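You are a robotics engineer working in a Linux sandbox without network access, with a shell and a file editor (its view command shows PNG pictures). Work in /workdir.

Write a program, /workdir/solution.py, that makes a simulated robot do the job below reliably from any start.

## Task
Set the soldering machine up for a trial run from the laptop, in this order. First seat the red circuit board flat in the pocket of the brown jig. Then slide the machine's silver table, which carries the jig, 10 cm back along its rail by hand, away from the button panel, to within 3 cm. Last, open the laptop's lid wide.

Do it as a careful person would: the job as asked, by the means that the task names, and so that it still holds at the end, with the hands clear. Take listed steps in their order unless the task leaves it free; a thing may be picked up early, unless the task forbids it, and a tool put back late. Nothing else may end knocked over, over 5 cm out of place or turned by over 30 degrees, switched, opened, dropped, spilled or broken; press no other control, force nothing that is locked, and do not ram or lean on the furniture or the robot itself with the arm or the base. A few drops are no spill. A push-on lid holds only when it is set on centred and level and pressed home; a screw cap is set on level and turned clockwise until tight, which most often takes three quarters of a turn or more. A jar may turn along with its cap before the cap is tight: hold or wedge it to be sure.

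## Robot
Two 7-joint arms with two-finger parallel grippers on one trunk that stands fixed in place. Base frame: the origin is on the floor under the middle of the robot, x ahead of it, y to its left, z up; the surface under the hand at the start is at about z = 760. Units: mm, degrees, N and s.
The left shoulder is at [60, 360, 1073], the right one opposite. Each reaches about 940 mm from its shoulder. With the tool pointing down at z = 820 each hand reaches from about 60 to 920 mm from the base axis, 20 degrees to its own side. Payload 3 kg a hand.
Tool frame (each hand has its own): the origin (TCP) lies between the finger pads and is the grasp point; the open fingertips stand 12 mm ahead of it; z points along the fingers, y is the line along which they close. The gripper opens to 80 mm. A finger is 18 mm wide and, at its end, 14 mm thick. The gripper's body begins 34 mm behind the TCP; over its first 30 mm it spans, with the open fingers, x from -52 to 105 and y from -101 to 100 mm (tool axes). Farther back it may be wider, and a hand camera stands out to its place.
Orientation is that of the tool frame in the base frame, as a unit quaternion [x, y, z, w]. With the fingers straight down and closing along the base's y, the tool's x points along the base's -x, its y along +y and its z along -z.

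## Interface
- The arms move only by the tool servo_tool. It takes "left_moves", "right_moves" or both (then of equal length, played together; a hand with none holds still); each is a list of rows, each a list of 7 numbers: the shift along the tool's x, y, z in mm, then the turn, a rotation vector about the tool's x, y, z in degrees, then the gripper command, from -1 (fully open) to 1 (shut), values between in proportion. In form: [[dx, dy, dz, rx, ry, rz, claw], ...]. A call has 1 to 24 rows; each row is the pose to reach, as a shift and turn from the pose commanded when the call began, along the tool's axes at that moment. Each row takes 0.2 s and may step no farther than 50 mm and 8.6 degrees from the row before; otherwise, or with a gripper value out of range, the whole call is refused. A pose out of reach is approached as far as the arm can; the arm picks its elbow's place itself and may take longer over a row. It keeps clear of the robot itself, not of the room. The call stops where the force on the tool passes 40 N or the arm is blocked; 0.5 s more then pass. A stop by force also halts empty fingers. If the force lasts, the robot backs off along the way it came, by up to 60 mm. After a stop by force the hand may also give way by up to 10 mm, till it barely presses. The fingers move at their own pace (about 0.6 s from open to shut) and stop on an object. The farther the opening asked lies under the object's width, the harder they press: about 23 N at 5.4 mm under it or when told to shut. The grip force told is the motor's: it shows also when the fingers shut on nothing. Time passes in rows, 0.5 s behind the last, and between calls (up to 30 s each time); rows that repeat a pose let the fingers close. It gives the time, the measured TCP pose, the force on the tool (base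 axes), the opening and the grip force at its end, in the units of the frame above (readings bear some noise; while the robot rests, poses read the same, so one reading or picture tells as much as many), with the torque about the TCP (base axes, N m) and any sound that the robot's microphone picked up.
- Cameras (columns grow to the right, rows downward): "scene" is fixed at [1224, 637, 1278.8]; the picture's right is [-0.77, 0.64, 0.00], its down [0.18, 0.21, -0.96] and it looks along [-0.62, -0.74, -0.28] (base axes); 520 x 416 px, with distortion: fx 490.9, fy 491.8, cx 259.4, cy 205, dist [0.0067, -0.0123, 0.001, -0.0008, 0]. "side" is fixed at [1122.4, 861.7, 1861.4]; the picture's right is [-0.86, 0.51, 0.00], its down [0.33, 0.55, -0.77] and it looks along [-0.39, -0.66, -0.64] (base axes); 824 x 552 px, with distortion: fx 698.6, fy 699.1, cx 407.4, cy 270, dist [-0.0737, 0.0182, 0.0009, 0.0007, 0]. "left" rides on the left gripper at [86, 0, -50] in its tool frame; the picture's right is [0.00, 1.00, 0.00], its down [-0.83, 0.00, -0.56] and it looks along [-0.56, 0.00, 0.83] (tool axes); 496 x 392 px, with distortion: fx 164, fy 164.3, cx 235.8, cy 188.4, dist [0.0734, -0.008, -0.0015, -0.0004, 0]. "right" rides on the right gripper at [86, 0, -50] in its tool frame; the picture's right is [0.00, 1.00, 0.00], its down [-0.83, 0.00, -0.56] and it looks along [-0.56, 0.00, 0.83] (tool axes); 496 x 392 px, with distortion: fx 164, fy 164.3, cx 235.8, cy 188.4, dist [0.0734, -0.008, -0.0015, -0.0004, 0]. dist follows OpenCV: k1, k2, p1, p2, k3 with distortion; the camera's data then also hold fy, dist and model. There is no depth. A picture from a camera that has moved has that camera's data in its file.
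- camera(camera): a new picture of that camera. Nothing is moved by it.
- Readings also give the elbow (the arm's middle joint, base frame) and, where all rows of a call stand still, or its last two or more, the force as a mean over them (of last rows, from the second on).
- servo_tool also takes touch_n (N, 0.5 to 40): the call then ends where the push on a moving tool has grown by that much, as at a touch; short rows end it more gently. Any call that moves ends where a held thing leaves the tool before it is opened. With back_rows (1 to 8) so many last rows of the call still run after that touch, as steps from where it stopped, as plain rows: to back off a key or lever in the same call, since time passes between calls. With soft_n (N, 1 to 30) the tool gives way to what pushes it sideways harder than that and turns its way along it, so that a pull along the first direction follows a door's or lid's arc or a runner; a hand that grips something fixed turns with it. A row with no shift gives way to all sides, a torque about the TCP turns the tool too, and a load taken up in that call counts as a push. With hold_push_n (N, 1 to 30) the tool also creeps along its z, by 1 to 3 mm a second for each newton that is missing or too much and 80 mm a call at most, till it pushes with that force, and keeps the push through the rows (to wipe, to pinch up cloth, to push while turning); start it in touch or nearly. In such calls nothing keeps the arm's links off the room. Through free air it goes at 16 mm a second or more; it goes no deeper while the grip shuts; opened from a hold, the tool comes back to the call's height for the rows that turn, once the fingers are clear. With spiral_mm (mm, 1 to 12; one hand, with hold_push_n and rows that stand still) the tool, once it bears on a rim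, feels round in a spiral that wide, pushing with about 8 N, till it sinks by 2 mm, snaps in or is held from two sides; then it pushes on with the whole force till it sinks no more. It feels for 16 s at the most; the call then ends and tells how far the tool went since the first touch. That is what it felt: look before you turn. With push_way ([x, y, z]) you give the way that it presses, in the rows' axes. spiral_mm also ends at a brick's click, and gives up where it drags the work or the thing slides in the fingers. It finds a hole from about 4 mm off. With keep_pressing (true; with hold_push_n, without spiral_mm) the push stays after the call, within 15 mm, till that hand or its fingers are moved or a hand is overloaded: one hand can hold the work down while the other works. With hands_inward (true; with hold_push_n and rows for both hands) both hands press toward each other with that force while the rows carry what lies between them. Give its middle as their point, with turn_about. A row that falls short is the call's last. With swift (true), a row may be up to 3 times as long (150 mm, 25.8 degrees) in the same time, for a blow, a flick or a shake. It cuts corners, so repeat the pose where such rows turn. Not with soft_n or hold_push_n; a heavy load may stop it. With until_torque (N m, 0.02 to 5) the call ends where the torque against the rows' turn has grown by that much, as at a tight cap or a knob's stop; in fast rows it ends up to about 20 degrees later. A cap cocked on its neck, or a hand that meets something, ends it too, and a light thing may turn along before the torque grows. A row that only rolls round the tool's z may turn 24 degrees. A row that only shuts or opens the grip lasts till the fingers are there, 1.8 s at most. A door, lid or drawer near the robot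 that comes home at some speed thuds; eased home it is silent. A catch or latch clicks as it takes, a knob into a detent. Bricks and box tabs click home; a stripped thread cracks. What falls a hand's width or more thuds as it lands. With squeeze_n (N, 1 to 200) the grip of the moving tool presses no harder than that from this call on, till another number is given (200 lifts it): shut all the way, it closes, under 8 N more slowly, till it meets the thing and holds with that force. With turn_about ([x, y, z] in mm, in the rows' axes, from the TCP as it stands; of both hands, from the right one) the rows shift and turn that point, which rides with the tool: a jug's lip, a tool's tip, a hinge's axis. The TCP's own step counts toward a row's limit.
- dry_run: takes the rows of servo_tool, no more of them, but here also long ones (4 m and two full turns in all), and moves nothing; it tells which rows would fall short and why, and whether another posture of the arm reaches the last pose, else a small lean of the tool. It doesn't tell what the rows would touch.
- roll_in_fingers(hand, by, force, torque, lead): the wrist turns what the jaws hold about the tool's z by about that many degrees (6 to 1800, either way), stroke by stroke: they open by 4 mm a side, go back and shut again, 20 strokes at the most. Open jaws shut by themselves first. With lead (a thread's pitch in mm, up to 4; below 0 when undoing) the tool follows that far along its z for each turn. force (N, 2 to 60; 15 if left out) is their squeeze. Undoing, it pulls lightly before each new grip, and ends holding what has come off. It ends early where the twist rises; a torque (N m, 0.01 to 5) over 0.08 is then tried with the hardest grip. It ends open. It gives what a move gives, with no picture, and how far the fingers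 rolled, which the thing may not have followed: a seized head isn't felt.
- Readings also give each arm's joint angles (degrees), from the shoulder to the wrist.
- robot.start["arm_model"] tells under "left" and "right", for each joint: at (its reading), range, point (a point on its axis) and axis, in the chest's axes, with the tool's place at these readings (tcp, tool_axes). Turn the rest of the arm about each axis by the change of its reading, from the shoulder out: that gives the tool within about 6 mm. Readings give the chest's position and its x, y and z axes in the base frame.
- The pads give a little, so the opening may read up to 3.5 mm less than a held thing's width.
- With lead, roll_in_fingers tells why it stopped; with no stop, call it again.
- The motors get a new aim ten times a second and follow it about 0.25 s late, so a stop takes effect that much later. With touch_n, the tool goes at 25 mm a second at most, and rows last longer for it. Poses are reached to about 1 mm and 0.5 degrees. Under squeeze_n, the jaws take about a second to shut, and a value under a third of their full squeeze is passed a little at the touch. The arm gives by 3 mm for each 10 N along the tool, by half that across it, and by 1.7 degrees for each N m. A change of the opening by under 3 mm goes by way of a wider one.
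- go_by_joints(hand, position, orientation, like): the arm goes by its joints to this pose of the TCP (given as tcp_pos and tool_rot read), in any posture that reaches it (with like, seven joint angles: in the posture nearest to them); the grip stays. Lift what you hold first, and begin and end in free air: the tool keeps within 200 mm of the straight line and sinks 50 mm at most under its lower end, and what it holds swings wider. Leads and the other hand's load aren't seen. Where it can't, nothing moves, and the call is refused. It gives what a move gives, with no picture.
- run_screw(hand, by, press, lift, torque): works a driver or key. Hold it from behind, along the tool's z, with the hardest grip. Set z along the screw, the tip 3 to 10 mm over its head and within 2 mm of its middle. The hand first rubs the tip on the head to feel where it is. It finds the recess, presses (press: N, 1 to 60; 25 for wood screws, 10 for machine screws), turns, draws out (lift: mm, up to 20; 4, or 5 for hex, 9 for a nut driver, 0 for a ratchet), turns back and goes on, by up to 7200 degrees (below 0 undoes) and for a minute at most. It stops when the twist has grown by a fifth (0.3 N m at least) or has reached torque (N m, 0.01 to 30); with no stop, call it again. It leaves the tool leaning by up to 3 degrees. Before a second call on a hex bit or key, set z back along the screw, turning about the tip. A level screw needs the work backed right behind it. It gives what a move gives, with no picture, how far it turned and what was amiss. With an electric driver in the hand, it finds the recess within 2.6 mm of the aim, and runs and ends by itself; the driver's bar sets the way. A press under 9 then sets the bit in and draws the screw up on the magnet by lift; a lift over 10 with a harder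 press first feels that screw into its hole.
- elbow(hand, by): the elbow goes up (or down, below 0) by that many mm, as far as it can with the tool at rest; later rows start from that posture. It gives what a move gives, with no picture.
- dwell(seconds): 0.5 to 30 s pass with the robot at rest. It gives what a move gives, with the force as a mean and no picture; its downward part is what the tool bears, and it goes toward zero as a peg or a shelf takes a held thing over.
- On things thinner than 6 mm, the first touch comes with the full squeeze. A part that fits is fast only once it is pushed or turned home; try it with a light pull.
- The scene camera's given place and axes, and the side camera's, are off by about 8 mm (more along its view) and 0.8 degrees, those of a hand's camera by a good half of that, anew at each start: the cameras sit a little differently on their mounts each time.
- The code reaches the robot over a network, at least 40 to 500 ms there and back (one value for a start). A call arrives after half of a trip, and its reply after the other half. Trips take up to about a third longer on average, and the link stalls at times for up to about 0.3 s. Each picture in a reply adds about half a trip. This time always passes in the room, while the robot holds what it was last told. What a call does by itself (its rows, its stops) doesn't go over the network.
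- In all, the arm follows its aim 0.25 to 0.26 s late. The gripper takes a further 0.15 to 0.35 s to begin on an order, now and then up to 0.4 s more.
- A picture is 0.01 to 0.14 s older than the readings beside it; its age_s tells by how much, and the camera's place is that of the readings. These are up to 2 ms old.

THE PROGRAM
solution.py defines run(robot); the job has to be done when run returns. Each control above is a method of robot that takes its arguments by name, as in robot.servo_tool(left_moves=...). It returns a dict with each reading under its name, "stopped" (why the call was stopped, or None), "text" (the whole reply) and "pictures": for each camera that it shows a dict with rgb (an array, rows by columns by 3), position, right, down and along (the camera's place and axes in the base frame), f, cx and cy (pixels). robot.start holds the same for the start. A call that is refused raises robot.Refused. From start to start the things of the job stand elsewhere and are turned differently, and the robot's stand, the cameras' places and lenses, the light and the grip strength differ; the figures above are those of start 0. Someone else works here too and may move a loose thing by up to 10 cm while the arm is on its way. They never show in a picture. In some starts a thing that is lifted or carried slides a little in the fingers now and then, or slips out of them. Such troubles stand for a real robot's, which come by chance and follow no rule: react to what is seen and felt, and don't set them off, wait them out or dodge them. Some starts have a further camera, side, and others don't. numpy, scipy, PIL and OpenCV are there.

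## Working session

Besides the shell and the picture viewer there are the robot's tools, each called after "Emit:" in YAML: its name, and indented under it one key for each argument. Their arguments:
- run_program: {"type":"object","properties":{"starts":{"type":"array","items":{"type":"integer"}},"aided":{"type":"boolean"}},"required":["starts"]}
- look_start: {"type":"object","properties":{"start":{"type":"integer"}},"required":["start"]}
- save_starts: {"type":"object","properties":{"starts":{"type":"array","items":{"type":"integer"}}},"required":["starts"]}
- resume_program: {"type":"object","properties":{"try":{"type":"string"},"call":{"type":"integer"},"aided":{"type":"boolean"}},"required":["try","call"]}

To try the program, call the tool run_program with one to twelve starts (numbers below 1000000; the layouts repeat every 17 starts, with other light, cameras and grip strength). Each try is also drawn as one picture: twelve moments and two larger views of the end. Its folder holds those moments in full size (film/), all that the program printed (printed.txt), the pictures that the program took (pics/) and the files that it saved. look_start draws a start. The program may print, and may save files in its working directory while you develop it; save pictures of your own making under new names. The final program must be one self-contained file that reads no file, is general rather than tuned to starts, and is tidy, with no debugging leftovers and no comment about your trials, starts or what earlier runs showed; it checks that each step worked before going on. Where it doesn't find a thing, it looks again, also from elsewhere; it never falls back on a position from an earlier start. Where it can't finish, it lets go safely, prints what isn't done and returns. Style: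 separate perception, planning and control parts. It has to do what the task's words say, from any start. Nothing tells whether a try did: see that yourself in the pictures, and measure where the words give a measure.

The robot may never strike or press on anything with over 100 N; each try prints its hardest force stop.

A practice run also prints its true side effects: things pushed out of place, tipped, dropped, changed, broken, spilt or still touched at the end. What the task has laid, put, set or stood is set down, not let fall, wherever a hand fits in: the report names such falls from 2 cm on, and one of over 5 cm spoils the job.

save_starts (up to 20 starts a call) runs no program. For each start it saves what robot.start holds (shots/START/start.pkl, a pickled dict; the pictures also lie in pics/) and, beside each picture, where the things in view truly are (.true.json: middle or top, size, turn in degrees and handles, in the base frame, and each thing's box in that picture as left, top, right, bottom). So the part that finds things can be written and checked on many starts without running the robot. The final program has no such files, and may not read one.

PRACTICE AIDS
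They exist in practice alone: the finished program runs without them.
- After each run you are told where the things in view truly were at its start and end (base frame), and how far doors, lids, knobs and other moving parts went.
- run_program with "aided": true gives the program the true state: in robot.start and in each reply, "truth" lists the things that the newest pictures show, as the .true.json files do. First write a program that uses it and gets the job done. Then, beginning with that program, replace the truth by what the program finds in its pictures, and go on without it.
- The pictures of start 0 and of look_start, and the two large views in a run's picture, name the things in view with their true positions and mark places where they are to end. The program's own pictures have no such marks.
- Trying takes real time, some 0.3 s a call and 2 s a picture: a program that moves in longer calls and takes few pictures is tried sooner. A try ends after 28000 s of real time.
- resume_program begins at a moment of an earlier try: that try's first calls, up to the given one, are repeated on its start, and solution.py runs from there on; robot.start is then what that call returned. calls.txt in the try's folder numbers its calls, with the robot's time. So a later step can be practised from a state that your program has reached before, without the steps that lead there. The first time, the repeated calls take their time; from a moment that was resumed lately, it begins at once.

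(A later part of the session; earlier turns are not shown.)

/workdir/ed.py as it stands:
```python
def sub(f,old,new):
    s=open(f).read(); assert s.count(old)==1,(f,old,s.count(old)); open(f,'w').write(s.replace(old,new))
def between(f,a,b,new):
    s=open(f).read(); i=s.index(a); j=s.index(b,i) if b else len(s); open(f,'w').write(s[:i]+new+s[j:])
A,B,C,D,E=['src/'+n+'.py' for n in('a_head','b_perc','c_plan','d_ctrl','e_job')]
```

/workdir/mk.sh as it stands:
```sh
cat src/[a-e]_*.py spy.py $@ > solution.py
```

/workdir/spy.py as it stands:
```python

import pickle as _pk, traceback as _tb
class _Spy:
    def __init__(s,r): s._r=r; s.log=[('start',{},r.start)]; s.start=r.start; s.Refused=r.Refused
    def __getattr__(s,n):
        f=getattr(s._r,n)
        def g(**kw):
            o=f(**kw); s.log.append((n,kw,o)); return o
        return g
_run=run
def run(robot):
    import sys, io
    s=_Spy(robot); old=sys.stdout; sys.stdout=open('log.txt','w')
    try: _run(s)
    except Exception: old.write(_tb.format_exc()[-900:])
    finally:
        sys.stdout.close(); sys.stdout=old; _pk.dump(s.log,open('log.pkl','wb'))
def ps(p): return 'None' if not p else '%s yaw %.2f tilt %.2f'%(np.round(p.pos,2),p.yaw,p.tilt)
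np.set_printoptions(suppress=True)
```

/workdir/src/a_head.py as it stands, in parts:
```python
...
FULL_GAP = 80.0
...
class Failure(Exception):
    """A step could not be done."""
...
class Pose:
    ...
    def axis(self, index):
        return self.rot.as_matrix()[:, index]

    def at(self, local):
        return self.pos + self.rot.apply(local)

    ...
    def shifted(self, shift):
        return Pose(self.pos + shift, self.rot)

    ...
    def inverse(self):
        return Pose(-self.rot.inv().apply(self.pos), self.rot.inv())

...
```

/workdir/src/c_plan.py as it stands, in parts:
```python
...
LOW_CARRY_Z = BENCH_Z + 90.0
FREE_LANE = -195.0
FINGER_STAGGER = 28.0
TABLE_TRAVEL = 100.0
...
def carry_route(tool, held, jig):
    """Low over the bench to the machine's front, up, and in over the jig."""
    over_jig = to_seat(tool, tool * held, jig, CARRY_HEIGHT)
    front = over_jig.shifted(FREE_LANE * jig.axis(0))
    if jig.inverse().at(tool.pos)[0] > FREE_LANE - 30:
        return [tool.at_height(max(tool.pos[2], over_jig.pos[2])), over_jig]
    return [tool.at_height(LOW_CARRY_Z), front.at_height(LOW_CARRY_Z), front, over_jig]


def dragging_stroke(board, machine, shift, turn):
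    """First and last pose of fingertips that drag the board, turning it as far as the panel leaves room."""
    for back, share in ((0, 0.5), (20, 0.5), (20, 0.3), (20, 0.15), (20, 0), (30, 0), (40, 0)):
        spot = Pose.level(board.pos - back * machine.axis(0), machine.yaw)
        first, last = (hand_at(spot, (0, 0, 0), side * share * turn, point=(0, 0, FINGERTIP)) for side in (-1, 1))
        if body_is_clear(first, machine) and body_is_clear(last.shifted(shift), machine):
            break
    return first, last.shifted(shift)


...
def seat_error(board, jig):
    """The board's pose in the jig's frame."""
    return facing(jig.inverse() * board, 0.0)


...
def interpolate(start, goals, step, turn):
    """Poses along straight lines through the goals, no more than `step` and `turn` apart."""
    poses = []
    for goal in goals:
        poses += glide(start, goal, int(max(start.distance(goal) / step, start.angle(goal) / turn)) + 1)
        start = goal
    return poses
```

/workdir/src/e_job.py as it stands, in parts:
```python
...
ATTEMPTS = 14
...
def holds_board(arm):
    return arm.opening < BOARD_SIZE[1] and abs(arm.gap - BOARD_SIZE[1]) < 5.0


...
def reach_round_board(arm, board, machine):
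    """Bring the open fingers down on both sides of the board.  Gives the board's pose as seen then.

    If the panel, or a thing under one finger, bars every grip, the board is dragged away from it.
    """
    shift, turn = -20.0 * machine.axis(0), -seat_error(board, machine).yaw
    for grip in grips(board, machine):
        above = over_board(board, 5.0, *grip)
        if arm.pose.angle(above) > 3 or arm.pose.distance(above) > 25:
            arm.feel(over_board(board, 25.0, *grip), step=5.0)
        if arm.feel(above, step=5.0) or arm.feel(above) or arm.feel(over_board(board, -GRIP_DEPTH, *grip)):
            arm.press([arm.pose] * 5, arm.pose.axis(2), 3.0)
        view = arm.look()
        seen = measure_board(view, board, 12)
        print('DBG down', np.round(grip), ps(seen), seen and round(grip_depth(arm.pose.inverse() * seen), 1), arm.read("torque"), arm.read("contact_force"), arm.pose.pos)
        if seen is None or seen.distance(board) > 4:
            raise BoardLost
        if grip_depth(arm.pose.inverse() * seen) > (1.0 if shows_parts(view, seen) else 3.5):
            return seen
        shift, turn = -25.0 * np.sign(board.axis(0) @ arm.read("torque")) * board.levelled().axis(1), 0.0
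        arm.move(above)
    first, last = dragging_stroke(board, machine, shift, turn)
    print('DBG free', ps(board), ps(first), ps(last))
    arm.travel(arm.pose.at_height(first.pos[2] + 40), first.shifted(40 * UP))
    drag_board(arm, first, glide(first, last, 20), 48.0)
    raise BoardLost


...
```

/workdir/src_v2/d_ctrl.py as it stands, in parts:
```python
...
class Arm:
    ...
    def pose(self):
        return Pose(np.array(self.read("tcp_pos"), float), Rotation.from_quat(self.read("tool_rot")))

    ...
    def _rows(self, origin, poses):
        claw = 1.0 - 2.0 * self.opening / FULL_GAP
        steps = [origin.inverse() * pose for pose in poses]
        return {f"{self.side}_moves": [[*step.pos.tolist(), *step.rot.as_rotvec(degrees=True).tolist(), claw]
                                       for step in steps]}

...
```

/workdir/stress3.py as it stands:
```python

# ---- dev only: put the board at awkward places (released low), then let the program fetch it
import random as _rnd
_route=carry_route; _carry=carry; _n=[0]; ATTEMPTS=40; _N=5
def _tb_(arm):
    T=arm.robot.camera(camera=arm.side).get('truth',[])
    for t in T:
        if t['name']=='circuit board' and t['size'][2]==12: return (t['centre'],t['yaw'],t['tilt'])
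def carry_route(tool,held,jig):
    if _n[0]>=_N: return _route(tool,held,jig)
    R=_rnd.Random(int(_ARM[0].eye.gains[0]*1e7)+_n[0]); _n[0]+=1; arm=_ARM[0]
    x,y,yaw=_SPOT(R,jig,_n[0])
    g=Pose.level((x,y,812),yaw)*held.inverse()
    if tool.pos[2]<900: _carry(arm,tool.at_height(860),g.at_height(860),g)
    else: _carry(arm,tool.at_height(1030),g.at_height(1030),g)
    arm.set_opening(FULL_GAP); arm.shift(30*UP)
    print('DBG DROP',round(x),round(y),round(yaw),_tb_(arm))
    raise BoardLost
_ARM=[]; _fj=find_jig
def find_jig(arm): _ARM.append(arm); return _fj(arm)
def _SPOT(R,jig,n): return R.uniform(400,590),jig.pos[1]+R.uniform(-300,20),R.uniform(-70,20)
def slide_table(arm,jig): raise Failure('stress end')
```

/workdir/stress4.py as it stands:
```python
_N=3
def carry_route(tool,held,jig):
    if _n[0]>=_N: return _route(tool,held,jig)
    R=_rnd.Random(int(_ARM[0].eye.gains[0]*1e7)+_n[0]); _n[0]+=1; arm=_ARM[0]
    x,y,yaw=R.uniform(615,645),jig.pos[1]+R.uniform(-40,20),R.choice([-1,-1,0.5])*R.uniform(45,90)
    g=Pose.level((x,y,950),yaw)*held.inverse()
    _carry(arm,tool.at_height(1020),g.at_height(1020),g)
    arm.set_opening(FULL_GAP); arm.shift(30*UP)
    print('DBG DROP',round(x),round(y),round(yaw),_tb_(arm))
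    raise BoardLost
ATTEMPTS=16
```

Emit:
run_program:
  starts: [109,106]
  aided: true

```text
start 109: the program ran to its end; ended at 383 s after 239 calls; force stops 0; side effects: board was dropped, not set down; picture: runs/015_start109/film.png
truly, at the start (base frame, mm): circuit board middle [273.0, 86.0, 766.0], turned -102.0 degrees; jig pocket top [780.0, 170.0, 960.0], turned -90.0 degrees; sliding table middle [853.0, 150.0, 929.0], slid to -0.0 (shut 0.0, open 380.0); laptop lid middle [802.0, -365.0, 791.0], turned to -0.0 degrees (shut 0.0, open 135.0); board jig middle [780.0, 170.0, 956.0], turned -90.0 degrees; blue in button middle [694.0, 137.0, 844.0], slid to -0.0 (shut 0.0, open 3.0); green cycle button middle [694.0, 112.0, 844.0], slid to -0.0 (shut 0.0, open 3.0); yellow reset button middle [694.0, 111.0, 812.0], slid to -0.0 (shut 0.0, open 3.0); circuit board middle [424.0, 142.0, 769.0], turned -91.0 degrees; pen middle [550.0, 270.0, 765.0], turned -8.0 degrees; table power switch middle [695.0, -73.0, 816.0], turned to 12.0 degrees (shut -12.0, open 12.0); red emergency stop middle [681.0, -102.0, 822.0], slid to 0.0 (shut 0.0, open 6.0); blue board tray middle [424.0, 50.0, 766.0], turned -90.0 degrees
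truly, at the end (base frame, mm): circuit board middle [780.0, 171.0, 966.0], turned -90.0 degrees; jig pocket top [780.0, 170.0, 960.0], turned -90.0 degrees; sliding table middle [853.0, 150.0, 929.0], slid to 0.0 (shut 0.0, open 380.0); laptop lid middle [802.0, -365.0, 791.0], turned to -0.0 degrees (shut 0.0, open 135.0); board jig middle [780.0, 170.0, 956.0], turned -90.0 degrees; blue in button middle [694.0, 137.0, 844.0], slid to -0.0 (shut 0.0, open 3.0); green cycle button middle [694.0, 112.0, 844.0], slid to -0.0 (shut 0.0, open 3.0); white out button middle [694.0, 137.0, 812.0], slid to -0.0 (shut 0.0, open 3.0); soldering iron middle [874.0, 379.0, 905.0], turned -90.0 degrees; yellow reset button middle [694.0, 111.0, 812.0], slid to -0.0 (shut 0.0, open 3.0); splash guard middle [1093.0, 314.0, 1013.0], turned to -0.0 degrees (shut 0.0, open 105.0); left brass roller brush middle [1084.0, 348.0, 993.0], turned to 0.0 degrees (shut 0.0, open 360.0); dross tray middle [1084.0, 329.0, 962.0], turned -90.0 degrees; table power switch middle [695.0, -73.0, 816.0], turned to 12.0 degrees (shut -12.0, open 12.0); red emergency stop middle [681.0, -102.0, 822.0], slid to 0.0 (shut 0.0, open 6.0); tip cleaner switch middle [1112.0, 395.0, 1014.0], turned to -12.0 degrees (shut -12.0, open 12.0)
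truly, parts that move: sliding table slides from 0 (shut) to 380 (open) mm: -0 at the start, -0 to -0 on the way, 0 at the end; laptop lid turns from 0 (shut) to 135 (open) degrees: -0 at the start, -0 to -0 on the way, -0 at the end; blue in button slides from 0 (shut) to 3 (open) mm: -0 at the start, -0 to -0 on the way, -0 at the end; green cycle button slides from 0 (shut) to 3 (open) mm: -0 at the start, -0 to -0 on the way, -0 at the end; yellow reset button slides from 0 (shut) to 3 (open) mm: -0 at the start, -0 to -0 on the way, -0 at the end; table power switch turns from -12 (shut) to 12 (open) degrees: 12 at the start, 12 to 12 on the way, 12 at the end; red emergency stop slides from 0 (shut) to 6 (open) mm: 0 at the start, 0 to 0 on the way, 0 at the end; tester lid turns from 0 (shut) to 105 (open) degrees: -0 at the start, -0 to -0 on the way, -0 at the end

start 106: the program ran to its end; ended at 414 s after 289 calls; force stops 0; side effects: board was dropped, not set down; picture: runs/015_start106/film.png
truly, at the start (base frame, mm): circuit board middle [420.0, -52.0, 766.0], turned 176.0 degrees; jig pocket top [780.0, 320.0, 960.0], turned -90.0 degrees; sliding table middle [854.0, 300.0, 929.0], slid to -0.0 (shut 0.0, open 380.0); laptop lid middle [802.0, -215.0, 791.0], turned to -0.0 degrees (shut 0.0, open 135.0); rubber stamp middle [515.0, -250.0, 794.0], turned -85.0 degrees; board jig middle [780.0, 320.0, 956.0], turned -90.0 degrees; tester lid middle [360.0, -410.0, 843.0], turned to -0.0 degrees (shut 0.0, open 105.0); ink pad middle [535.0, -355.0, 766.0], turned -88.0 degrees; job card middle [530.0, -110.0, 761.0], turned -93.0 degrees; green cycle button middle [695.0, 262.0, 844.0], slid to -0.0 (shut 0.0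, open 3.0)
truly, at the end (base frame, mm): circuit board middle [612.0, 307.0, 766.0], turned -159.0 degrees; jig pocket top [780.0, 320.0, 960.0], turned -90.0 degrees; sliding table middle [854.0, 300.0, 929.0], slid to -0.0 (shut 0.0, open 380.0); laptop lid middle [802.0, -215.0, 791.0], turned to -0.0 degrees (shut 0.0, open 135.0); white out button middle [695.0, 287.0, 812.0], slid to -0.0 (shut 0.0, open 3.0); yellow reset button middle [695.0, 261.0, 812.0], slid to -0.0 (shut 0.0, open 3.0); circuit board middle [531.0, 225.0, 769.0], turned -90.0 degrees; pen middle [550.0, 420.0, 765.0], turned -8.0 degrees; board jig middle [780.0, 320.0, 956.0], turned -90.0 degrees; blue board tray middle [533.0, 133.0, 766.0], turned -89.0 degrees; circuit board middle [540.0, 504.0, 769.0], turned -90.0 degrees; red emergency stop middle [681.0, 48.0, 822.0], slid to 0.0 (shut 0.0, open 6.0); circuit board middle [540.0, 596.0, 769.0], turned -92.0 degrees; black board tray middle [540.0, 596.0, 766.0], turned -90.0 degrees; usb lead middle [730.0, -26.0, 768.0]; soldering iron middle [874.0, 529.0, 905.0], turned -90.0 degrees
truly, parts that move: sliding table slides from 0 (shut) to 380 (open) mm: -0 at the start, -0 to -0 on the way, -0 at the end; laptop lid turns from 0 (shut) to 135 (open) degrees: -0 at the start, -0 to -0 on the way, -0 at the end; tester lid turns from 0 (shut) to 105 (open) degrees: -0 at the start, -0 to -0 on the way, -0 at the end; green cycle button slides from 0 (shut) to 3 (open) mm: -0 at the start, -0 to -0 on the way, -0 at the end; test button slides from 0 (shut) to 3 (open) mm: -0 at the start, -0 to -0 on the way, -0 at the end; blue in button slides from 0 (shut) to 3 (open) mm: -0 at the start, -0 to -0 on the way, -0 at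 the end; yellow reset button slides from 0 (shut) to 3 (open) mm: -0 at the start, -0 to -0 on the way, -0 at the end; white out button slides from 0 (shut) to 3 (open) mm: -0 at the start, -0 to -0 on the way, -0 at the end
```

```bash
cd /workdir; for s in 109 106; do echo == $s; grep -E "DROP|down|free|seat|Not|hand" runs/015_start$s/log.txt | sed 's/tilt 0.00//g' | cut -c1-130 | head -32; done
```

```text
== 109
DBG down [0. 0. 0.] [271.89  86.06 772.11] yaw -11.99 tilt 0.25 6.8 [0.02, 0.02, 0.0] [0.4, 0.1, -0.1] [272.8  86.3 777.3]
DBG DROP 637 175 -68 ([639.0, 177.0, 766.0], -158.0, 0)
DBG free [636.76 176.98 772.58] yaw -68.24 tilt 0.57 [616.76 176.97 784.58] yaw -179.96  [596.76 176.96 784.58] yaw -179.96 
DBG free [619.98 177.08 772.2 ] yaw -70.54 tilt 0.50 [599.98 177.07 784.2 ] yaw 169.45  [579.98 177.06 784.2 ] yaw -169.38 
DBG free [611.79 181.97 772.29] yaw -63.31 tilt 0.49 [591.79 181.95 784.29] yaw 161.03  [571.79 181.94 784.29] yaw -160.96 
DBG down [-20.   0.   0.] [596.74 194.3  771.83] yaw -35.60 tilt 0.59 6.7 [-0.01, -0.02, -0.01] [0.1, 0.4, -0.7] [578.2 206.2 777.
DBG DROP 627 164 -67 ([628.0, 164.0, 766.0], -157.0, 0)
DBG free [626.24 163.4  772.12] yaw -66.66 tilt 0.56 [606.24 163.39 784.12] yaw 170.03  [586.24 163.38 784.12] yaw -169.96 
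DBG free [611.04 170.22 772.47] yaw -51.54 tilt 0.26 [591.04 170.2  784.47] yaw 154.25  [571.04 170.19 784.47] yaw -154.18 
DBG free [610.36 171.84 772.57] yaw -40.16 tilt 0.28 [590.36 171.83 784.57] yaw 159.94  [570.36 171.82 784.57] yaw -159.87 
DBG down [0. 0. 0.] [598.49 185.42 772.24] yaw -13.47 tilt 0.41 6.7 [0.01, 0.02, -0.02] [-0.1, 0.2, -0.3] [598.9 185.6 777.6]
DBG DROP 617 146 -88 ([615.0, 148.0, 766.0], -178.0, 0)
DBG free [614.01 147.15 772.09] yaw -87.81 tilt 0.62 [594.01 147.14 784.09] yaw 166.86  [574.01 147.13 784.09] yaw -166.79 
DBG free [596.68 155.85 771.92] yaw -64.55 tilt 0.61 [576.68 155.84 783.92] yaw 147.74  [556.68 155.83 783.92] yaw -147.67 
DBG down [0. 0. 0.] [580.43 177.22 772.18] yaw -23.29 tilt 0.34 7.2 [0.02, -0.02, -0.02] [-0.2, -0.5, 0.6] [582.  177.2 777. ]
DBG seat [-0.96  0.16  0.34] yaw 0.06 tilt 0.55
Not done: slide the table back, open the laptop (stress end).
== 106
DBG down [0. 0. 0.] [420.91 -51.49 771.19] yaw -94.20 tilt 0.23 6.3 [-0.02, -0.03, 0.0] [0.5, -0.3, -0.5] [421.5 -50.5 776.9]
DBG down [0. 0. 0.] [418.78 -49.41 771.13] yaw -93.94 tilt 0.26 7.0 [0.0, -0.02, -0.01] [0.3, 0.7, 0.0] [418.  -48.2 776.1]
DBG down [0. 0. 0.] [416.86 -48.98 771.09] yaw -94.10 tilt 0.18 7.7 [0.01, -0.03, 0.01] [0.4, -0.2, 0.7] [416.3 -49.5 775.4]
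DBG DROP 643 295 -85 ([642.0, 299.0, 766.0], -172.0, 0)
DBG free [642.03 298.32 771.54] yaw -82.39 tilt 0.53 [622.03 298.34 783.54] yaw 179.96  [602.03 298.36 783.54] yaw 179.96 
DBG free [639.73 298.22 771.78] yaw -83.22 tilt 0.57 [619.73 298.24 783.78] yaw 179.96  [599.73 298.25 783.78] yaw 179.96 
DBG free [638.08 297.5  771.73] yaw -83.46 tilt 0.56 [618.08 297.51 783.73] yaw 179.96  [598.08 297.53 783.73] yaw 179.96 
DBG free [624.52 296.79 771.64] yaw -85.79 tilt 0.46 [604.52 296.8  783.64] yaw 167.09  [584.52 296.82 783.64] yaw -167.18 
DBG free [615.61 302.75 771.16] yaw -74.87 tilt 0.35 [595.61 302.76 783.16] yaw 157.51  [575.61 302.78 783.16] yaw -157.60 
DBG free [617.23 303.94 771.47] yaw -74.15 tilt 0.39 [597.23 303.96 783.47] yaw 157.72  [577.23 303.97 783.47] yaw -157.81 
DBG free [618.35 304.69 771.38] yaw -73.31 tilt 0.43 [598.35 304.7  783.38] yaw 168.97  [578.35 304.72 783.38] yaw -169.05 
DBG free [610.52 306.43 771.39] yaw -71.05 tilt 0.40 [590.52 306.44 783.39] yaw 158.65  [570.52 306.46 783.39] yaw -158.74 
DBG free [610.57 306.33 771.37] yaw -71.09 tilt 0.39 [590.57 306.35 783.37] yaw 158.64  [570.57 306.36 783.37] yaw -158.73 
DBG free [610.51 306.7  771.39] yaw -71.07 tilt 0.43 [590.51 306.72 783.39] yaw 158.65  [570.51 306.74 783.39] yaw -158.74 
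DBG free [610.32 306.52 771.5 ] yaw -71.05 tilt 0.36 [590.32 306.54 783.5 ] yaw 158.65  [570.32 306.56 783.5 ] yaw -158.74 
DBG free [610.52 306.32 771.45] yaw -71.08 tilt 0.46 [590.52 306.33 783.45] yaw 158.65  [570.52 306.35 783.45] yaw -158.73 
DBG free [611.36 306.51 771.16] yaw -70.23 tilt 0.51 [591.36 306.53 783.16] yaw 158.90  [571.36 306.54 783.16] yaw -158.99 
Not done: seat the board, slide the table back, open the laptop (the board would not go into the pocket).
```

```bash
cd /workdir; python3 - <<'E'
from ed import *
sub(C,'FREE_LANE = -195.0\n','FREE_SPOT = np.array([-205.0, 25.0, 0.0])\n')
sub(C,'''    front = over_jig.shifted(FREE_LANE * jig.axis(0))
    if jig.inverse().at(tool.pos)[0] > FREE_LANE - 30:''','''    front = over_jig.shifted(jig.rot.apply(FREE_SPOT))
    if jig.inverse().at(tool.pos)[0] > FREE_SPOT[0]:''')
sub(C,'''def dragging_stroke(''','''def off_the_panel(board, machine):
    """The shift and the turn that bring a board near the panel towards where it can be gripped."""
    way = (machine.at(FREE_SPOT) - board.pos) * (1, 1, 0)
    return way * min(1.0, 25.0 / np.linalg.norm(way)), -seat_error(board, machine).yaw


def dragging_stroke(''')
sub(E,'''    shift, turn = -20.0 * machine.axis(0), -seat_error(board, machine).yaw
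''','''    shift, turn = off_the_panel(board, machine)
''')
E
sh mk.sh stress3.py stress4.py
```

```text
(no output)
```

Emit:
run_program:
  starts: [106]
  aided: true

```text
start 106: the program ran to its end; ended at 418 s after 310 calls; force stops 0; side effects: board was dropped, not set down; picture: runs/016_start106/film.png
truly, at the start (base frame, mm): circuit board middle [420.0, -52.0, 766.0], turned 176.0 degrees; jig pocket top [780.0, 320.0, 960.0], turned -90.0 degrees; sliding table middle [854.0, 300.0, 929.0], slid to -0.0 (shut 0.0, open 380.0); laptop lid middle [802.0, -215.0, 791.0], turned to -0.0 degrees (shut 0.0, open 135.0); rubber stamp middle [515.0, -250.0, 794.0], turned -85.0 degrees; board jig middle [780.0, 320.0, 956.0], turned -90.0 degrees; tester lid middle [360.0, -410.0, 843.0], turned to -0.0 degrees (shut 0.0, open 105.0); ink pad middle [535.0, -355.0, 766.0], turned -88.0 degrees; job card middle [530.0, -110.0, 761.0], turned -93.0 degrees; green cycle button middle [695.0, 262.0, 844.0], slid to -0.0 (shut 0.0, open 3.0)
truly, at the end (base frame, mm): circuit board middle [779.0, 320.0, 966.0], turned -90.0 degrees; jig pocket top [780.0, 320.0, 960.0], turned -90.0 degrees; sliding table middle [854.0, 300.0, 929.0], slid to 0.0 (shut 0.0, open 380.0); laptop lid middle [802.0, -215.0, 791.0], turned to -0.0 degrees (shut 0.0, open 135.0); board jig middle [780.0, 320.0, 956.0], turned -90.0 degrees; blue in button middle [695.0, 287.0, 844.0], slid to -0.0 (shut 0.0, open 3.0); green cycle button middle [695.0, 262.0, 844.0], slid to -0.0 (shut 0.0, open 3.0); soldering iron middle [874.0, 529.0, 905.0], turned -90.0 degrees; yellow reset button middle [695.0, 261.0, 812.0], slid to -0.0 (shut 0.0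, open 3.0); dross tray middle [1084.0, 478.0, 962.0], turned -90.0 degrees; table power switch middle [695.0, 77.0, 816.0], turned to 12.0 degrees (shut -12.0, open 12.0); red emergency stop middle [681.0, 48.0, 822.0], slid to 0.0 (shut 0.0, open 6.0); pen middle [549.0, 421.0, 765.0], turned -10.0 degrees; circuit board middle [529.0, 228.0, 769.0], turned -90.0 degrees; soldering station middle [817.0, 712.0, 929.0], turned -90.0 degrees; tester lid middle [360.0, -410.0, 843.0], turned to -0.0 degrees (shut 0.0, open 105.0)
truly, parts that move: sliding table slides from 0 (shut) to 380 (open) mm: -0 at the start, -0 to -0 on the way, 0 at the end; laptop lid turns from 0 (shut) to 135 (open) degrees: -0 at the start, -0 to -0 on the way, -0 at the end; tester lid turns from 0 (shut) to 105 (open) degrees: -0 at the start, -0 to -0 on the way, -0 at the end; green cycle button slides from 0 (shut) to 3 (open) mm: -0 at the start, -0 to -0 on the way, -0 at the end; test button slides from 0 (shut) to 3 (open) mm: -0 at the start, -0 to -0 on the way, -0 at the end; blue in button slides from 0 (shut) to 3 (open) mm: -0 at the start, -0 to -0 on the way, -0 at the end; yellow reset button slides from 0 (shut) to 3 (open) mm: -0 at the start, -0 to -0 on the way, -0 at the end; white out button slides from 0 (shut) to 3 (open) mm: -0 at the start, -0 to -0 on the way, -0 at the end
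```

```bash
cd /workdir; for s in 106; do echo == $s; grep -E "DROP|down|free|seat|Not|hand" runs/016_start$s/log.txt | sed 's/tilt 0.00//g' | cut -c1-130 | head -32; done
```

```text
== 106
DBG down [0. 0. 0.] [420.98 -51.58 771.24] yaw -94.14 tilt 0.20 6.5 [-0.02, -0.03, 0.0] [0.5, -0.3, -0.5] [420.5 -50.6 776.8]
DBG DROP 635 338 -60 ([634.0, 336.0, 766.0], -150.0, 0)
DBG free [633.62 335.93 771.51] yaw -59.99 tilt 0.37 [613.62 335.93 783.51] yaw 171.00  [588.91 339.74 783.51] yaw -171.00 
DBG free [615.66 343.8  771.61] yaw -46.30 tilt 0.21 [595.66 343.8  783.61] yaw 156.85  [570.67 344.44 783.61] yaw -156.85 
DBG down [ 0.  0. 12.] [604.81 359.42 770.94] yaw -20.76 tilt 0.27 6.1 [0.03, -0.01, -0.02] [-0.4, -0.5, 0.6] [603.5 358.8 777.7]
DBG down [0. 0. 0.] [577.48 342.32 771.38] yaw -17.23 tilt 0.26 7.9 [0.01, 0.0, 0.0] [0.6, 0.7, -1.1] [578.6 342.5 775.5]
DBG DROP 628 325 -87 ([623.0, 324.0, 766.0], -177.0, 0)
DBG free [623.37 323.43 771.5 ] yaw -86.75 tilt 0.38 [603.37 323.43 783.5 ] yaw 166.99  [580.58 333.7  783.5 ] yaw -166.98 
DBG free [600.62 340.84 771.48] yaw -65.96 tilt 0.33 [580.62 340.84 783.48] yaw 147.02  [555.94 344.81 783.48] yaw -147.01 
DBG down [0. 0. 0.] [585.68 362.8  771.21] yaw -29.07 tilt 0.13 2.7 [0.17, -0.08, 0.02] [-0.3, 0.7, 3.5] [585.  362.9 780.5]
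DBG down [0. 2. 0.] [585.72 362.14 771.29] yaw -27.97 tilt 0.29 3.2 [0.15, -0.03, -0.02] [0.0, -0.2, 3.9] [586.4 365.7 780.1]
DBG down [ 0. -2.  0.] [585.54 362.13 771.4 ] yaw -27.96 tilt 0.28 3.2 [0.13, -0.05, -0.02] [0.8, -0.8, 3.0] [583.8 362.2 780.2]
DBG down [-20.   0.   0.] [585.39 362.28 771.16] yaw -28.01 tilt 0.38 1.8 [0.12, -0.02, 0.03] [-1.4, 0.4, 2.8] [567.7 374.8 781.2]
DBG down [-32.   0.   0.] [585.37 362.37 771.43] yaw -27.97 tilt 0.44 1.2 [0.14, -0.04, 0.02] [0.0, 0.9, 3.2] [556.8 379.8 782. ]
DBG free [585.61 363.46 771.28] yaw -29.20 tilt 0.23 [585.61 363.46 783.28] yaw -180.00  [573.41 341.64 783.28] yaw -180.00 
DBG down [0. 0. 0.] [574.82 340.21 771.34] yaw -29.61 tilt 0.23 7.9 [0.0, 0.01, 0.02] [0.3, 0.6, -0.5] [574.9 339.3 775.5]
DBG DROP 643 295 -85 ([654.0, 305.0, 766.0], -177.0, 0)
DBG free [653.06 304.9  771.96] yaw -87.08 tilt 0.59 [623.06 304.9  783.96] yaw -180.00  [600.85 316.39 783.96] yaw -180.00 
DBG free [632.4  315.23 771.59] yaw -86.94 tilt 0.51 [612.4  315.23 783.59] yaw -180.00  [590.25 326.83 783.59] yaw -180.00 
DBG free [613.71 324.78 771.36] yaw -87.93 tilt 0.32 [593.71 324.78 783.36] yaw 166.81  [571.62 336.48 783.36] yaw -166.81 
DBG free [598.7  343.04 771.21] yaw -74.81 tilt 0.43 [578.7  343.04 783.21] yaw 142.59  [555.89 344.82 783.21] yaw -142.59 
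DBG down [0. 0. 0.] [573.92 363.68 771.43] yaw -26.88 tilt 0.20 1.8 [0.14, -0.04, 0.06] [-1.1, -0.8, 3.1] [573.6 364.5 781.6]
DBG down [20.  0.  0.] [573.86 363.81 771.4 ] yaw -26.88 tilt 0.23 5.7 [0.03, 0.02, -0.02] [1.2, -0.2, 0.3] [591.  354.8 777.8]
DBG seat [-1.35  0.24 -0.17] yaw -0.15 tilt 0.28
Not done: slide the table back, open the laptop (stress end).
```

```bash
cd /workdir; cat > stress.py <<'E'

# ---- dev only: let the board go at chosen points of the route, many times in one try
import random as _rnd
_carry=carry; _drops=[]; ATTEMPTS=24; _N=4
def _tb_(arm):
    o=arm.robot.camera(camera='scene'); T=o.get('truth',[])+arm.robot.camera(camera=arm.side).get('truth',[])
    for t in T:
        if t['name']=='circuit board' and t['size'][2]==12: return (t['centre'],t['yaw'],t['tilt'])
def carry(arm,*goals,step=40.0):
    if len(goals)>1 and len(_drops)<_N and holds_board(arm) and arm.side=='left' and goals[-1].pos[0]>700:
        R=_rnd.Random(int(arm.eye.gains[0]*1e7)+len(_drops))
        if arm.pose.pos[0]>660: _carry(arm,goals[0],goals[-1].shifted((-205,0,0)),step=step)
        else: _carry(arm,*goals[:-1],step=step)
        poses=interpolate(arm.pose,goals[-1:],step,8.0)+[goals[-1]]
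        k=R.randrange(0,3); _drops.append(k); off=R.uniform(-20,20)
        _carry(arm,arm.pose.shifted((off,0,0)),step=step)
        poses=interpolate(arm.pose,goals[-1:],step,8.0)+[goals[-1]]
        rows=arm._rows(arm.pose,poses)
        for r in rows['left_moves'][k:]: r[6]=-1.0
        arm.readings.update(arm.robot.servo_tool(**rows)); arm.opening=FULL_GAP
        arm.readings.update(arm.robot.dwell(seconds=1.0))
        print('DBG DROP',poses[k].pos.round(),_tb_(arm))
        raise BoardLost
    _carry(arm,*goals,step=step)
def slide_table(arm,jig): raise Failure('stress end')
E
sh mk.sh stress.py
```

```text
(no output)
```

Emit:
run_program:
  starts: [112,113,114,115]
  aided: true

```text
start 112: the program ran to its end; ended at 759 s after 419 calls; force stops 0; side effects: board was dropped, not set down; picture: runs/017_start112/film.png
truly, at the start (base frame, mm): circuit board middle [388.0, 97.0, 766.0], turned -169.0 degrees; jig pocket top [780.0, 220.0, 960.0], turned -90.0 degrees; sliding table middle [853.0, 200.0, 929.0], slid to -0.0 (shut 0.0, open 380.0); laptop lid middle [802.0, -315.0, 791.0], turned to -0.0 degrees (shut 0.0, open 135.0); board jig middle [780.0, 220.0, 956.0], turned -90.0 degrees; blue in button middle [694.0, 187.0, 844.0], slid to -0.0 (shut 0.0, open 3.0); green cycle button middle [694.0, 162.0, 844.0], slid to -0.0 (shut 0.0, open 3.0); white out button middle [694.0, 187.0, 812.0], slid to -0.0 (shut 0.0, open 3.0); yellow reset button middle [694.0, 161.0, 812.0], slid to -0.0 (shut 0.0, open 3.0); soldering station switch middle [689.0, 563.0, 964.0], turned to -12.0 degrees (shut -12.0, open 12.0); circuit board middle [535.0, 127.0, 769.0], turned -91.0 degrees
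truly, at the end (base frame, mm): circuit board middle [621.0, 234.0, 765.0], turned -112.0 degrees; jig pocket top [780.0, 220.0, 960.0], turned -90.0 degrees; sliding table middle [853.0, 200.0, 929.0], slid to 0.0 (shut 0.0, open 380.0); laptop lid middle [802.0, -315.0, 791.0], turned to -0.0 degrees (shut 0.0, open 135.0); blue in button middle [694.0, 187.0, 844.0], slid to -0.0 (shut 0.0, open 3.0); white out button middle [694.0, 187.0, 812.0], slid to -0.0 (shut 0.0, open 3.0); green cycle button middle [694.0, 162.0, 844.0], slid to -0.0 (shut 0.0, open 3.0); pen middle [550.0, 320.0, 765.0], turned -8.0 degrees; yellow reset button middle [694.0, 161.0, 812.0], slid to -0.0 (shut 0.0, open 3.0); circuit board middle [535.0, 127.0, 769.0], turned -91.0 degrees; circuit board middle [540.0, 403.0, 769.0], turned -90.0 degrees; board jig middle [780.0, 220.0, 956.0], turned -90.0 degrees; blue board tray middle [535.0, 35.0, 766.0], turned -90.0 degrees; circuit board middle [540.0, 495.0, 769.0], turned -92.0 degrees; black board tray middle [540.0, 495.0, 766.0], turned -90.0 degrees; table power switch middle [695.0, -23.0, 816.0], turned to 12.0 degrees (shut -12.0, open 12.0)
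truly, parts that move: sliding table slides from 0 (shut) to 380 (open) mm: -0 at the start, -0 to -0 on the way, 0 at the end; laptop lid turns from 0 (shut) to 135 (open) degrees: -0 at the start, -0 to -0 on the way, -0 at the end; blue in button slides from 0 (shut) to 3 (open) mm: -0 at the start, -0 to -0 on the way, -0 at the end; green cycle button slides from 0 (shut) to 3 (open) mm: -0 at the start, -0 to -0 on the way, -0 at the end; white out button slides from 0 (shut) to 3 (open) mm: -0 at the start, -0 to -0 on the way, -0 at the end; yellow reset button slides from 0 (shut) to 3 (open) mm: -0 at the start, -0 to -0 on the way, -0 at the end; soldering station switch turns from -12 (shut) to 12 (open) degrees: -12 at the start, -12 to -12 on the way, -12 at the end; tester lid turns from 0 (shut) to 105 (open) degrees: -0 at the start, -0 to -0 on the way, -0 at the end

start 113: the program ran to its end; ended at 715 s after 461 calls; force stops 0; side effects: board was dropped, not set down; picture: runs/017_start113/film.png
truly, at the start (base frame, mm): circuit board middle [302.0, 134.0, 766.0], turned 130.0 degrees; jig pocket top [780.0, 220.0, 960.0], turned -90.0 degrees; sliding table middle [853.0, 200.0, 929.0], slid to -0.0 (shut 0.0, open 380.0); laptop lid middle [802.0, -315.0, 791.0], turned to -0.0 degrees (shut 0.0, open 135.0); board jig middle [780.0, 220.0, 956.0], turned -90.0 degrees; blue in button middle [694.0, 187.0, 844.0], slid to -0.0 (shut 0.0, open 3.0); circuit board middle [471.0, 192.0, 769.0], turned -91.0 degrees; blue board tray middle [471.0, 100.0, 766.0], turned -90.0 degrees; pen middle [550.0, 320.0, 765.0], turned -8.0 degrees
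truly, at the end (base frame, mm): circuit board middle [780.0, 220.0, 966.0], turned 90.0 degrees; jig pocket top [780.0, 220.0, 960.0], turned -90.0 degrees; sliding table middle [853.0, 200.0, 929.0], slid to 0.0 (shut 0.0, open 380.0); laptop lid middle [802.0, -315.0, 791.0], turned to -0.0 degrees (shut 0.0, open 135.0); board jig middle [780.0, 220.0, 956.0], turned -90.0 degrees; blue in button middle [694.0, 187.0, 844.0], slid to -0.0 (shut 0.0, open 3.0); green cycle button middle [694.0, 162.0, 844.0], slid to -0.0 (shut 0.0, open 3.0); white out button middle [694.0, 187.0, 812.0], slid to -0.0 (shut 0.0, open 3.0); soldering iron middle [874.0, 429.0, 905.0], turned -90.0 degrees; yellow reset button middle [694.0, 161.0, 812.0], slid to -0.0 (shut 0.0, open 3.0); splash guard middle [1093.0, 364.0, 1013.0], turned to -0.0 degrees (shut 0.0, open 105.0); dross tray middle [1084.0, 379.0, 962.0], turned -90.0 degrees; table power switch middle [695.0, -23.0, 816.0], turned to 12.0 degrees (shut -12.0, open 12.0); red emergency stop middle [681.0, -52.0, 822.0], slid to 0.0 (shut 0.0, open 6.0); pen middle [549.0, 316.0, 765.0], turned 3.0 degrees; soldering station middle [817.0, 612.0, 929.0], turned -90.0 degrees
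truly, parts that move: sliding table slides from 0 (shut) to 380 (open) mm: -0 at the start, -0 to -0 on the way, 0 at the end; laptop lid turns from 0 (shut) to 135 (open) degrees: -0 at the start, -0 to -0 on the way, -0 at the end; blue in button slides from 0 (shut) to 3 (open) mm: -0 at the start, -0 to -0 on the way, -0 at the end; tester lid turns from 0 (shut) to 105 (open) degrees: -0 at the start, -0 to -0 on the way, -0 at the end; test button slides from 0 (shut) to 3 (open) mm: -0 at the start, -0 to -0 on the way, -0 at the end; soldering station switch turns from -12 (shut) to 12 (open) degrees: -12 at the start, -12 to -12 on the way, -12 at the end; white out button slides from 0 (shut) to 3 (open) mm: -0 at the start, -0 to -0 on the way, -0 at the end; table power switch turns from -12 (shut) to 12 (open) degrees: 12 at the start, 12 to 12 on the way, 12 at the end

start 114: the program ran to its end; ended at 303 s after 206 calls; force stops 0; side effects: pen was pushed out of place; board was dropped, not set down; picture: runs/017_start114/film.png
truly, at the start (base frame, mm): circuit board middle [240.0, 169.0, 766.0], turned -94.0 degrees; jig pocket top [780.0, 320.0, 960.0], turned -90.0 degrees; sliding table middle [853.0, 300.0, 929.0], slid to -0.0 (shut 0.0, open 380.0); laptop lid middle [802.0, -215.0, 791.0], turned to -0.0 degrees (shut 0.0, open 135.0); board jig middle [780.0, 320.0, 956.0], turned -90.0 degrees
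truly, at the end (base frame, mm): circuit board middle [779.0, 321.0, 966.0], turned -91.0 degrees; jig pocket top [779.0, 321.0, 960.0], turned -91.0 degrees; sliding table middle [853.0, 300.0, 929.0], slid to 0.0 (shut 0.0, open 380.0); laptop lid middle [802.0, -215.0, 791.0], turned to -0.0 degrees (shut 0.0, open 135.0); board jig middle [779.0, 321.0, 956.0], turned -91.0 degrees; soldering iron middle [874.0, 529.0, 905.0], turned -90.0 degrees; yellow reset button middle [694.0, 261.0, 812.0], slid to -0.0 (shut 0.0, open 3.0); splash guard middle [1093.0, 464.0, 1013.0], turned to -0.0 degrees (shut 0.0, open 105.0); dross tray middle [1084.0, 479.0, 962.0], turned -90.0 degrees; red emergency stop middle [681.0, 48.0, 822.0], slid to 0.0 (shut 0.0, open 6.0); tip cleaner switch middle [1112.0, 545.0, 1014.0], turned to -12.0 degrees (shut -12.0, open 12.0); soldering station middle [817.0, 712.0, 929.0], turned -90.0 degrees; pen middle [558.0, 502.0, 766.0], turned -7.0 degrees; tester lid middle [361.0, -410.0, 843.0], turned to -0.0 degrees (shut 0.0, open 105.0); station cord middle [952.0, 669.0, 845.0]
truly, parts that move: sliding table slides from 0 (shut) to 380 (open) mm: -0 at the start, -0 to -0 on the way, 0 at the end; laptop lid turns from 0 (shut) to 135 (open) degrees: -0 at the start, -0 to -0 on the way, -0 at the end; tester lid turns from 0 (shut) to 105 (open) degrees: -0 at the start, -0 to -0 on the way, -0 at the end; test button slides from 0 (shut) to 3 (open) mm: -0 at the start, -0 to -0 on the way, -0 at the end; red emergency stop slides from 0 (shut) to 6 (open) mm: 0 at the start, 0 to 0 on the way, 0 at the end; green cycle button slides from 0 (shut) to 3 (open) mm: -0 at the start, -0 to -0 on the way, -0 at the end; blue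 in button slides from 0 (shut) to 3 (open) mm: -0 at the start, -0 to -0 on the way, -0 at the end; table power switch turns from -12 (shut) to 12 (open) degrees: 12 at the start, 12 to 12 on the way, 12 at the end

start 115: the program ran to its end; ended at 409 s after 236 calls; force stops 1, the hardest at 40 N; side effects: pen was pushed out of place; board was dropped, not set down; picture: runs/017_start115/film.png
truly, at the start (base frame, mm): circuit board middle [445.0, -62.0, 766.0], turned 10.0 degrees; jig pocket top [780.0, 320.0, 960.0], turned -90.0 degrees; sliding table middle [854.0, 300.0, 929.0], slid to -0.0 (shut 0.0, open 380.0); laptop lid middle [802.0, -215.0, 791.0], turned to -0.0 degrees (shut 0.0, open 135.0); board jig middle [780.0, 320.0, 956.0], turned -90.0 degrees; green cycle button middle [695.0, 262.0, 844.0], slid to -0.0 (shut 0.0, open 3.0); blue in button middle [695.0, 287.0, 844.0], slid to -0.0 (shut 0.0, open 3.0)
truly, at the end (base frame, mm): circuit board middle [780.0, 320.0, 966.0], turned -90.0 degrees; jig pocket top [780.0, 320.0, 960.0], turned -90.0 degrees; sliding table middle [854.0, 300.0, 929.0], slid to -0.0 (shut 0.0, open 380.0); laptop lid middle [802.0, -215.0, 791.0], turned to -0.0 degrees (shut 0.0, open 135.0); board jig middle [780.0, 320.0, 956.0], turned -90.0 degrees; blue in button middle [695.0, 287.0, 844.0], slid to -0.0 (shut 0.0, open 3.0); green cycle button middle [695.0, 262.0, 844.0], slid to -0.0 (shut 0.0, open 3.0); white out button middle [695.0, 287.0, 812.0], slid to -0.0 (shut 0.0, open 3.0); soldering iron middle [874.0, 529.0, 905.0], turned -90.0 degrees; yellow reset button middle [695.0, 261.0, 812.0], slid to -0.0 (shut 0.0, open 3.0); splash guard middle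 [1093.0, 464.0, 1013.0], turned to -0.0 degrees (shut 0.0, open 105.0); dross tray middle [1084.0, 478.0, 962.0], turned -90.0 degrees; table power switch middle [695.0, 77.0, 816.0], turned to 12.0 degrees (shut -12.0, open 12.0); red emergency stop middle [681.0, 48.0, 822.0], slid to 0.0 (shut 0.0, open 6.0); circuit board middle [535.0, 236.0, 769.0], turned -91.0 degrees; soldering station middle [817.0, 712.0, 929.0], turned -90.0 degrees
truly, parts that move: sliding table slides from 0 (shut) to 380 (open) mm: -0 at the start, -0 to -0 on the way, -0 at the end; laptop lid turns from 0 (shut) to 135 (open) degrees: -0 at the start, -0 to -0 on the way, -0 at the end; green cycle button slides from 0 (shut) to 3 (open) mm: -0 at the start, -0 to -0 on the way, -0 at the end; blue in button slides from 0 (shut) to 3 (open) mm: -0 at the start, -0 to -0 on the way, -0 at the end; tester lid turns from 0 (shut) to 105 (open) degrees: -0 at the start, -0 to -0 on the way, -0 at the end; test button slides from 0 (shut) to 3 (open) mm: -0 at the start, -0 to -0 on the way, -0 at the end; red emergency stop slides from 0 (shut) to 6 (open) mm: 0 at the start, 0 to 0 on the way, 0 at the end; yellow reset button slides from 0 (shut) to 3 (open) mm: -0 at the start, -0 to -0 on the way, -0 at the end
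```

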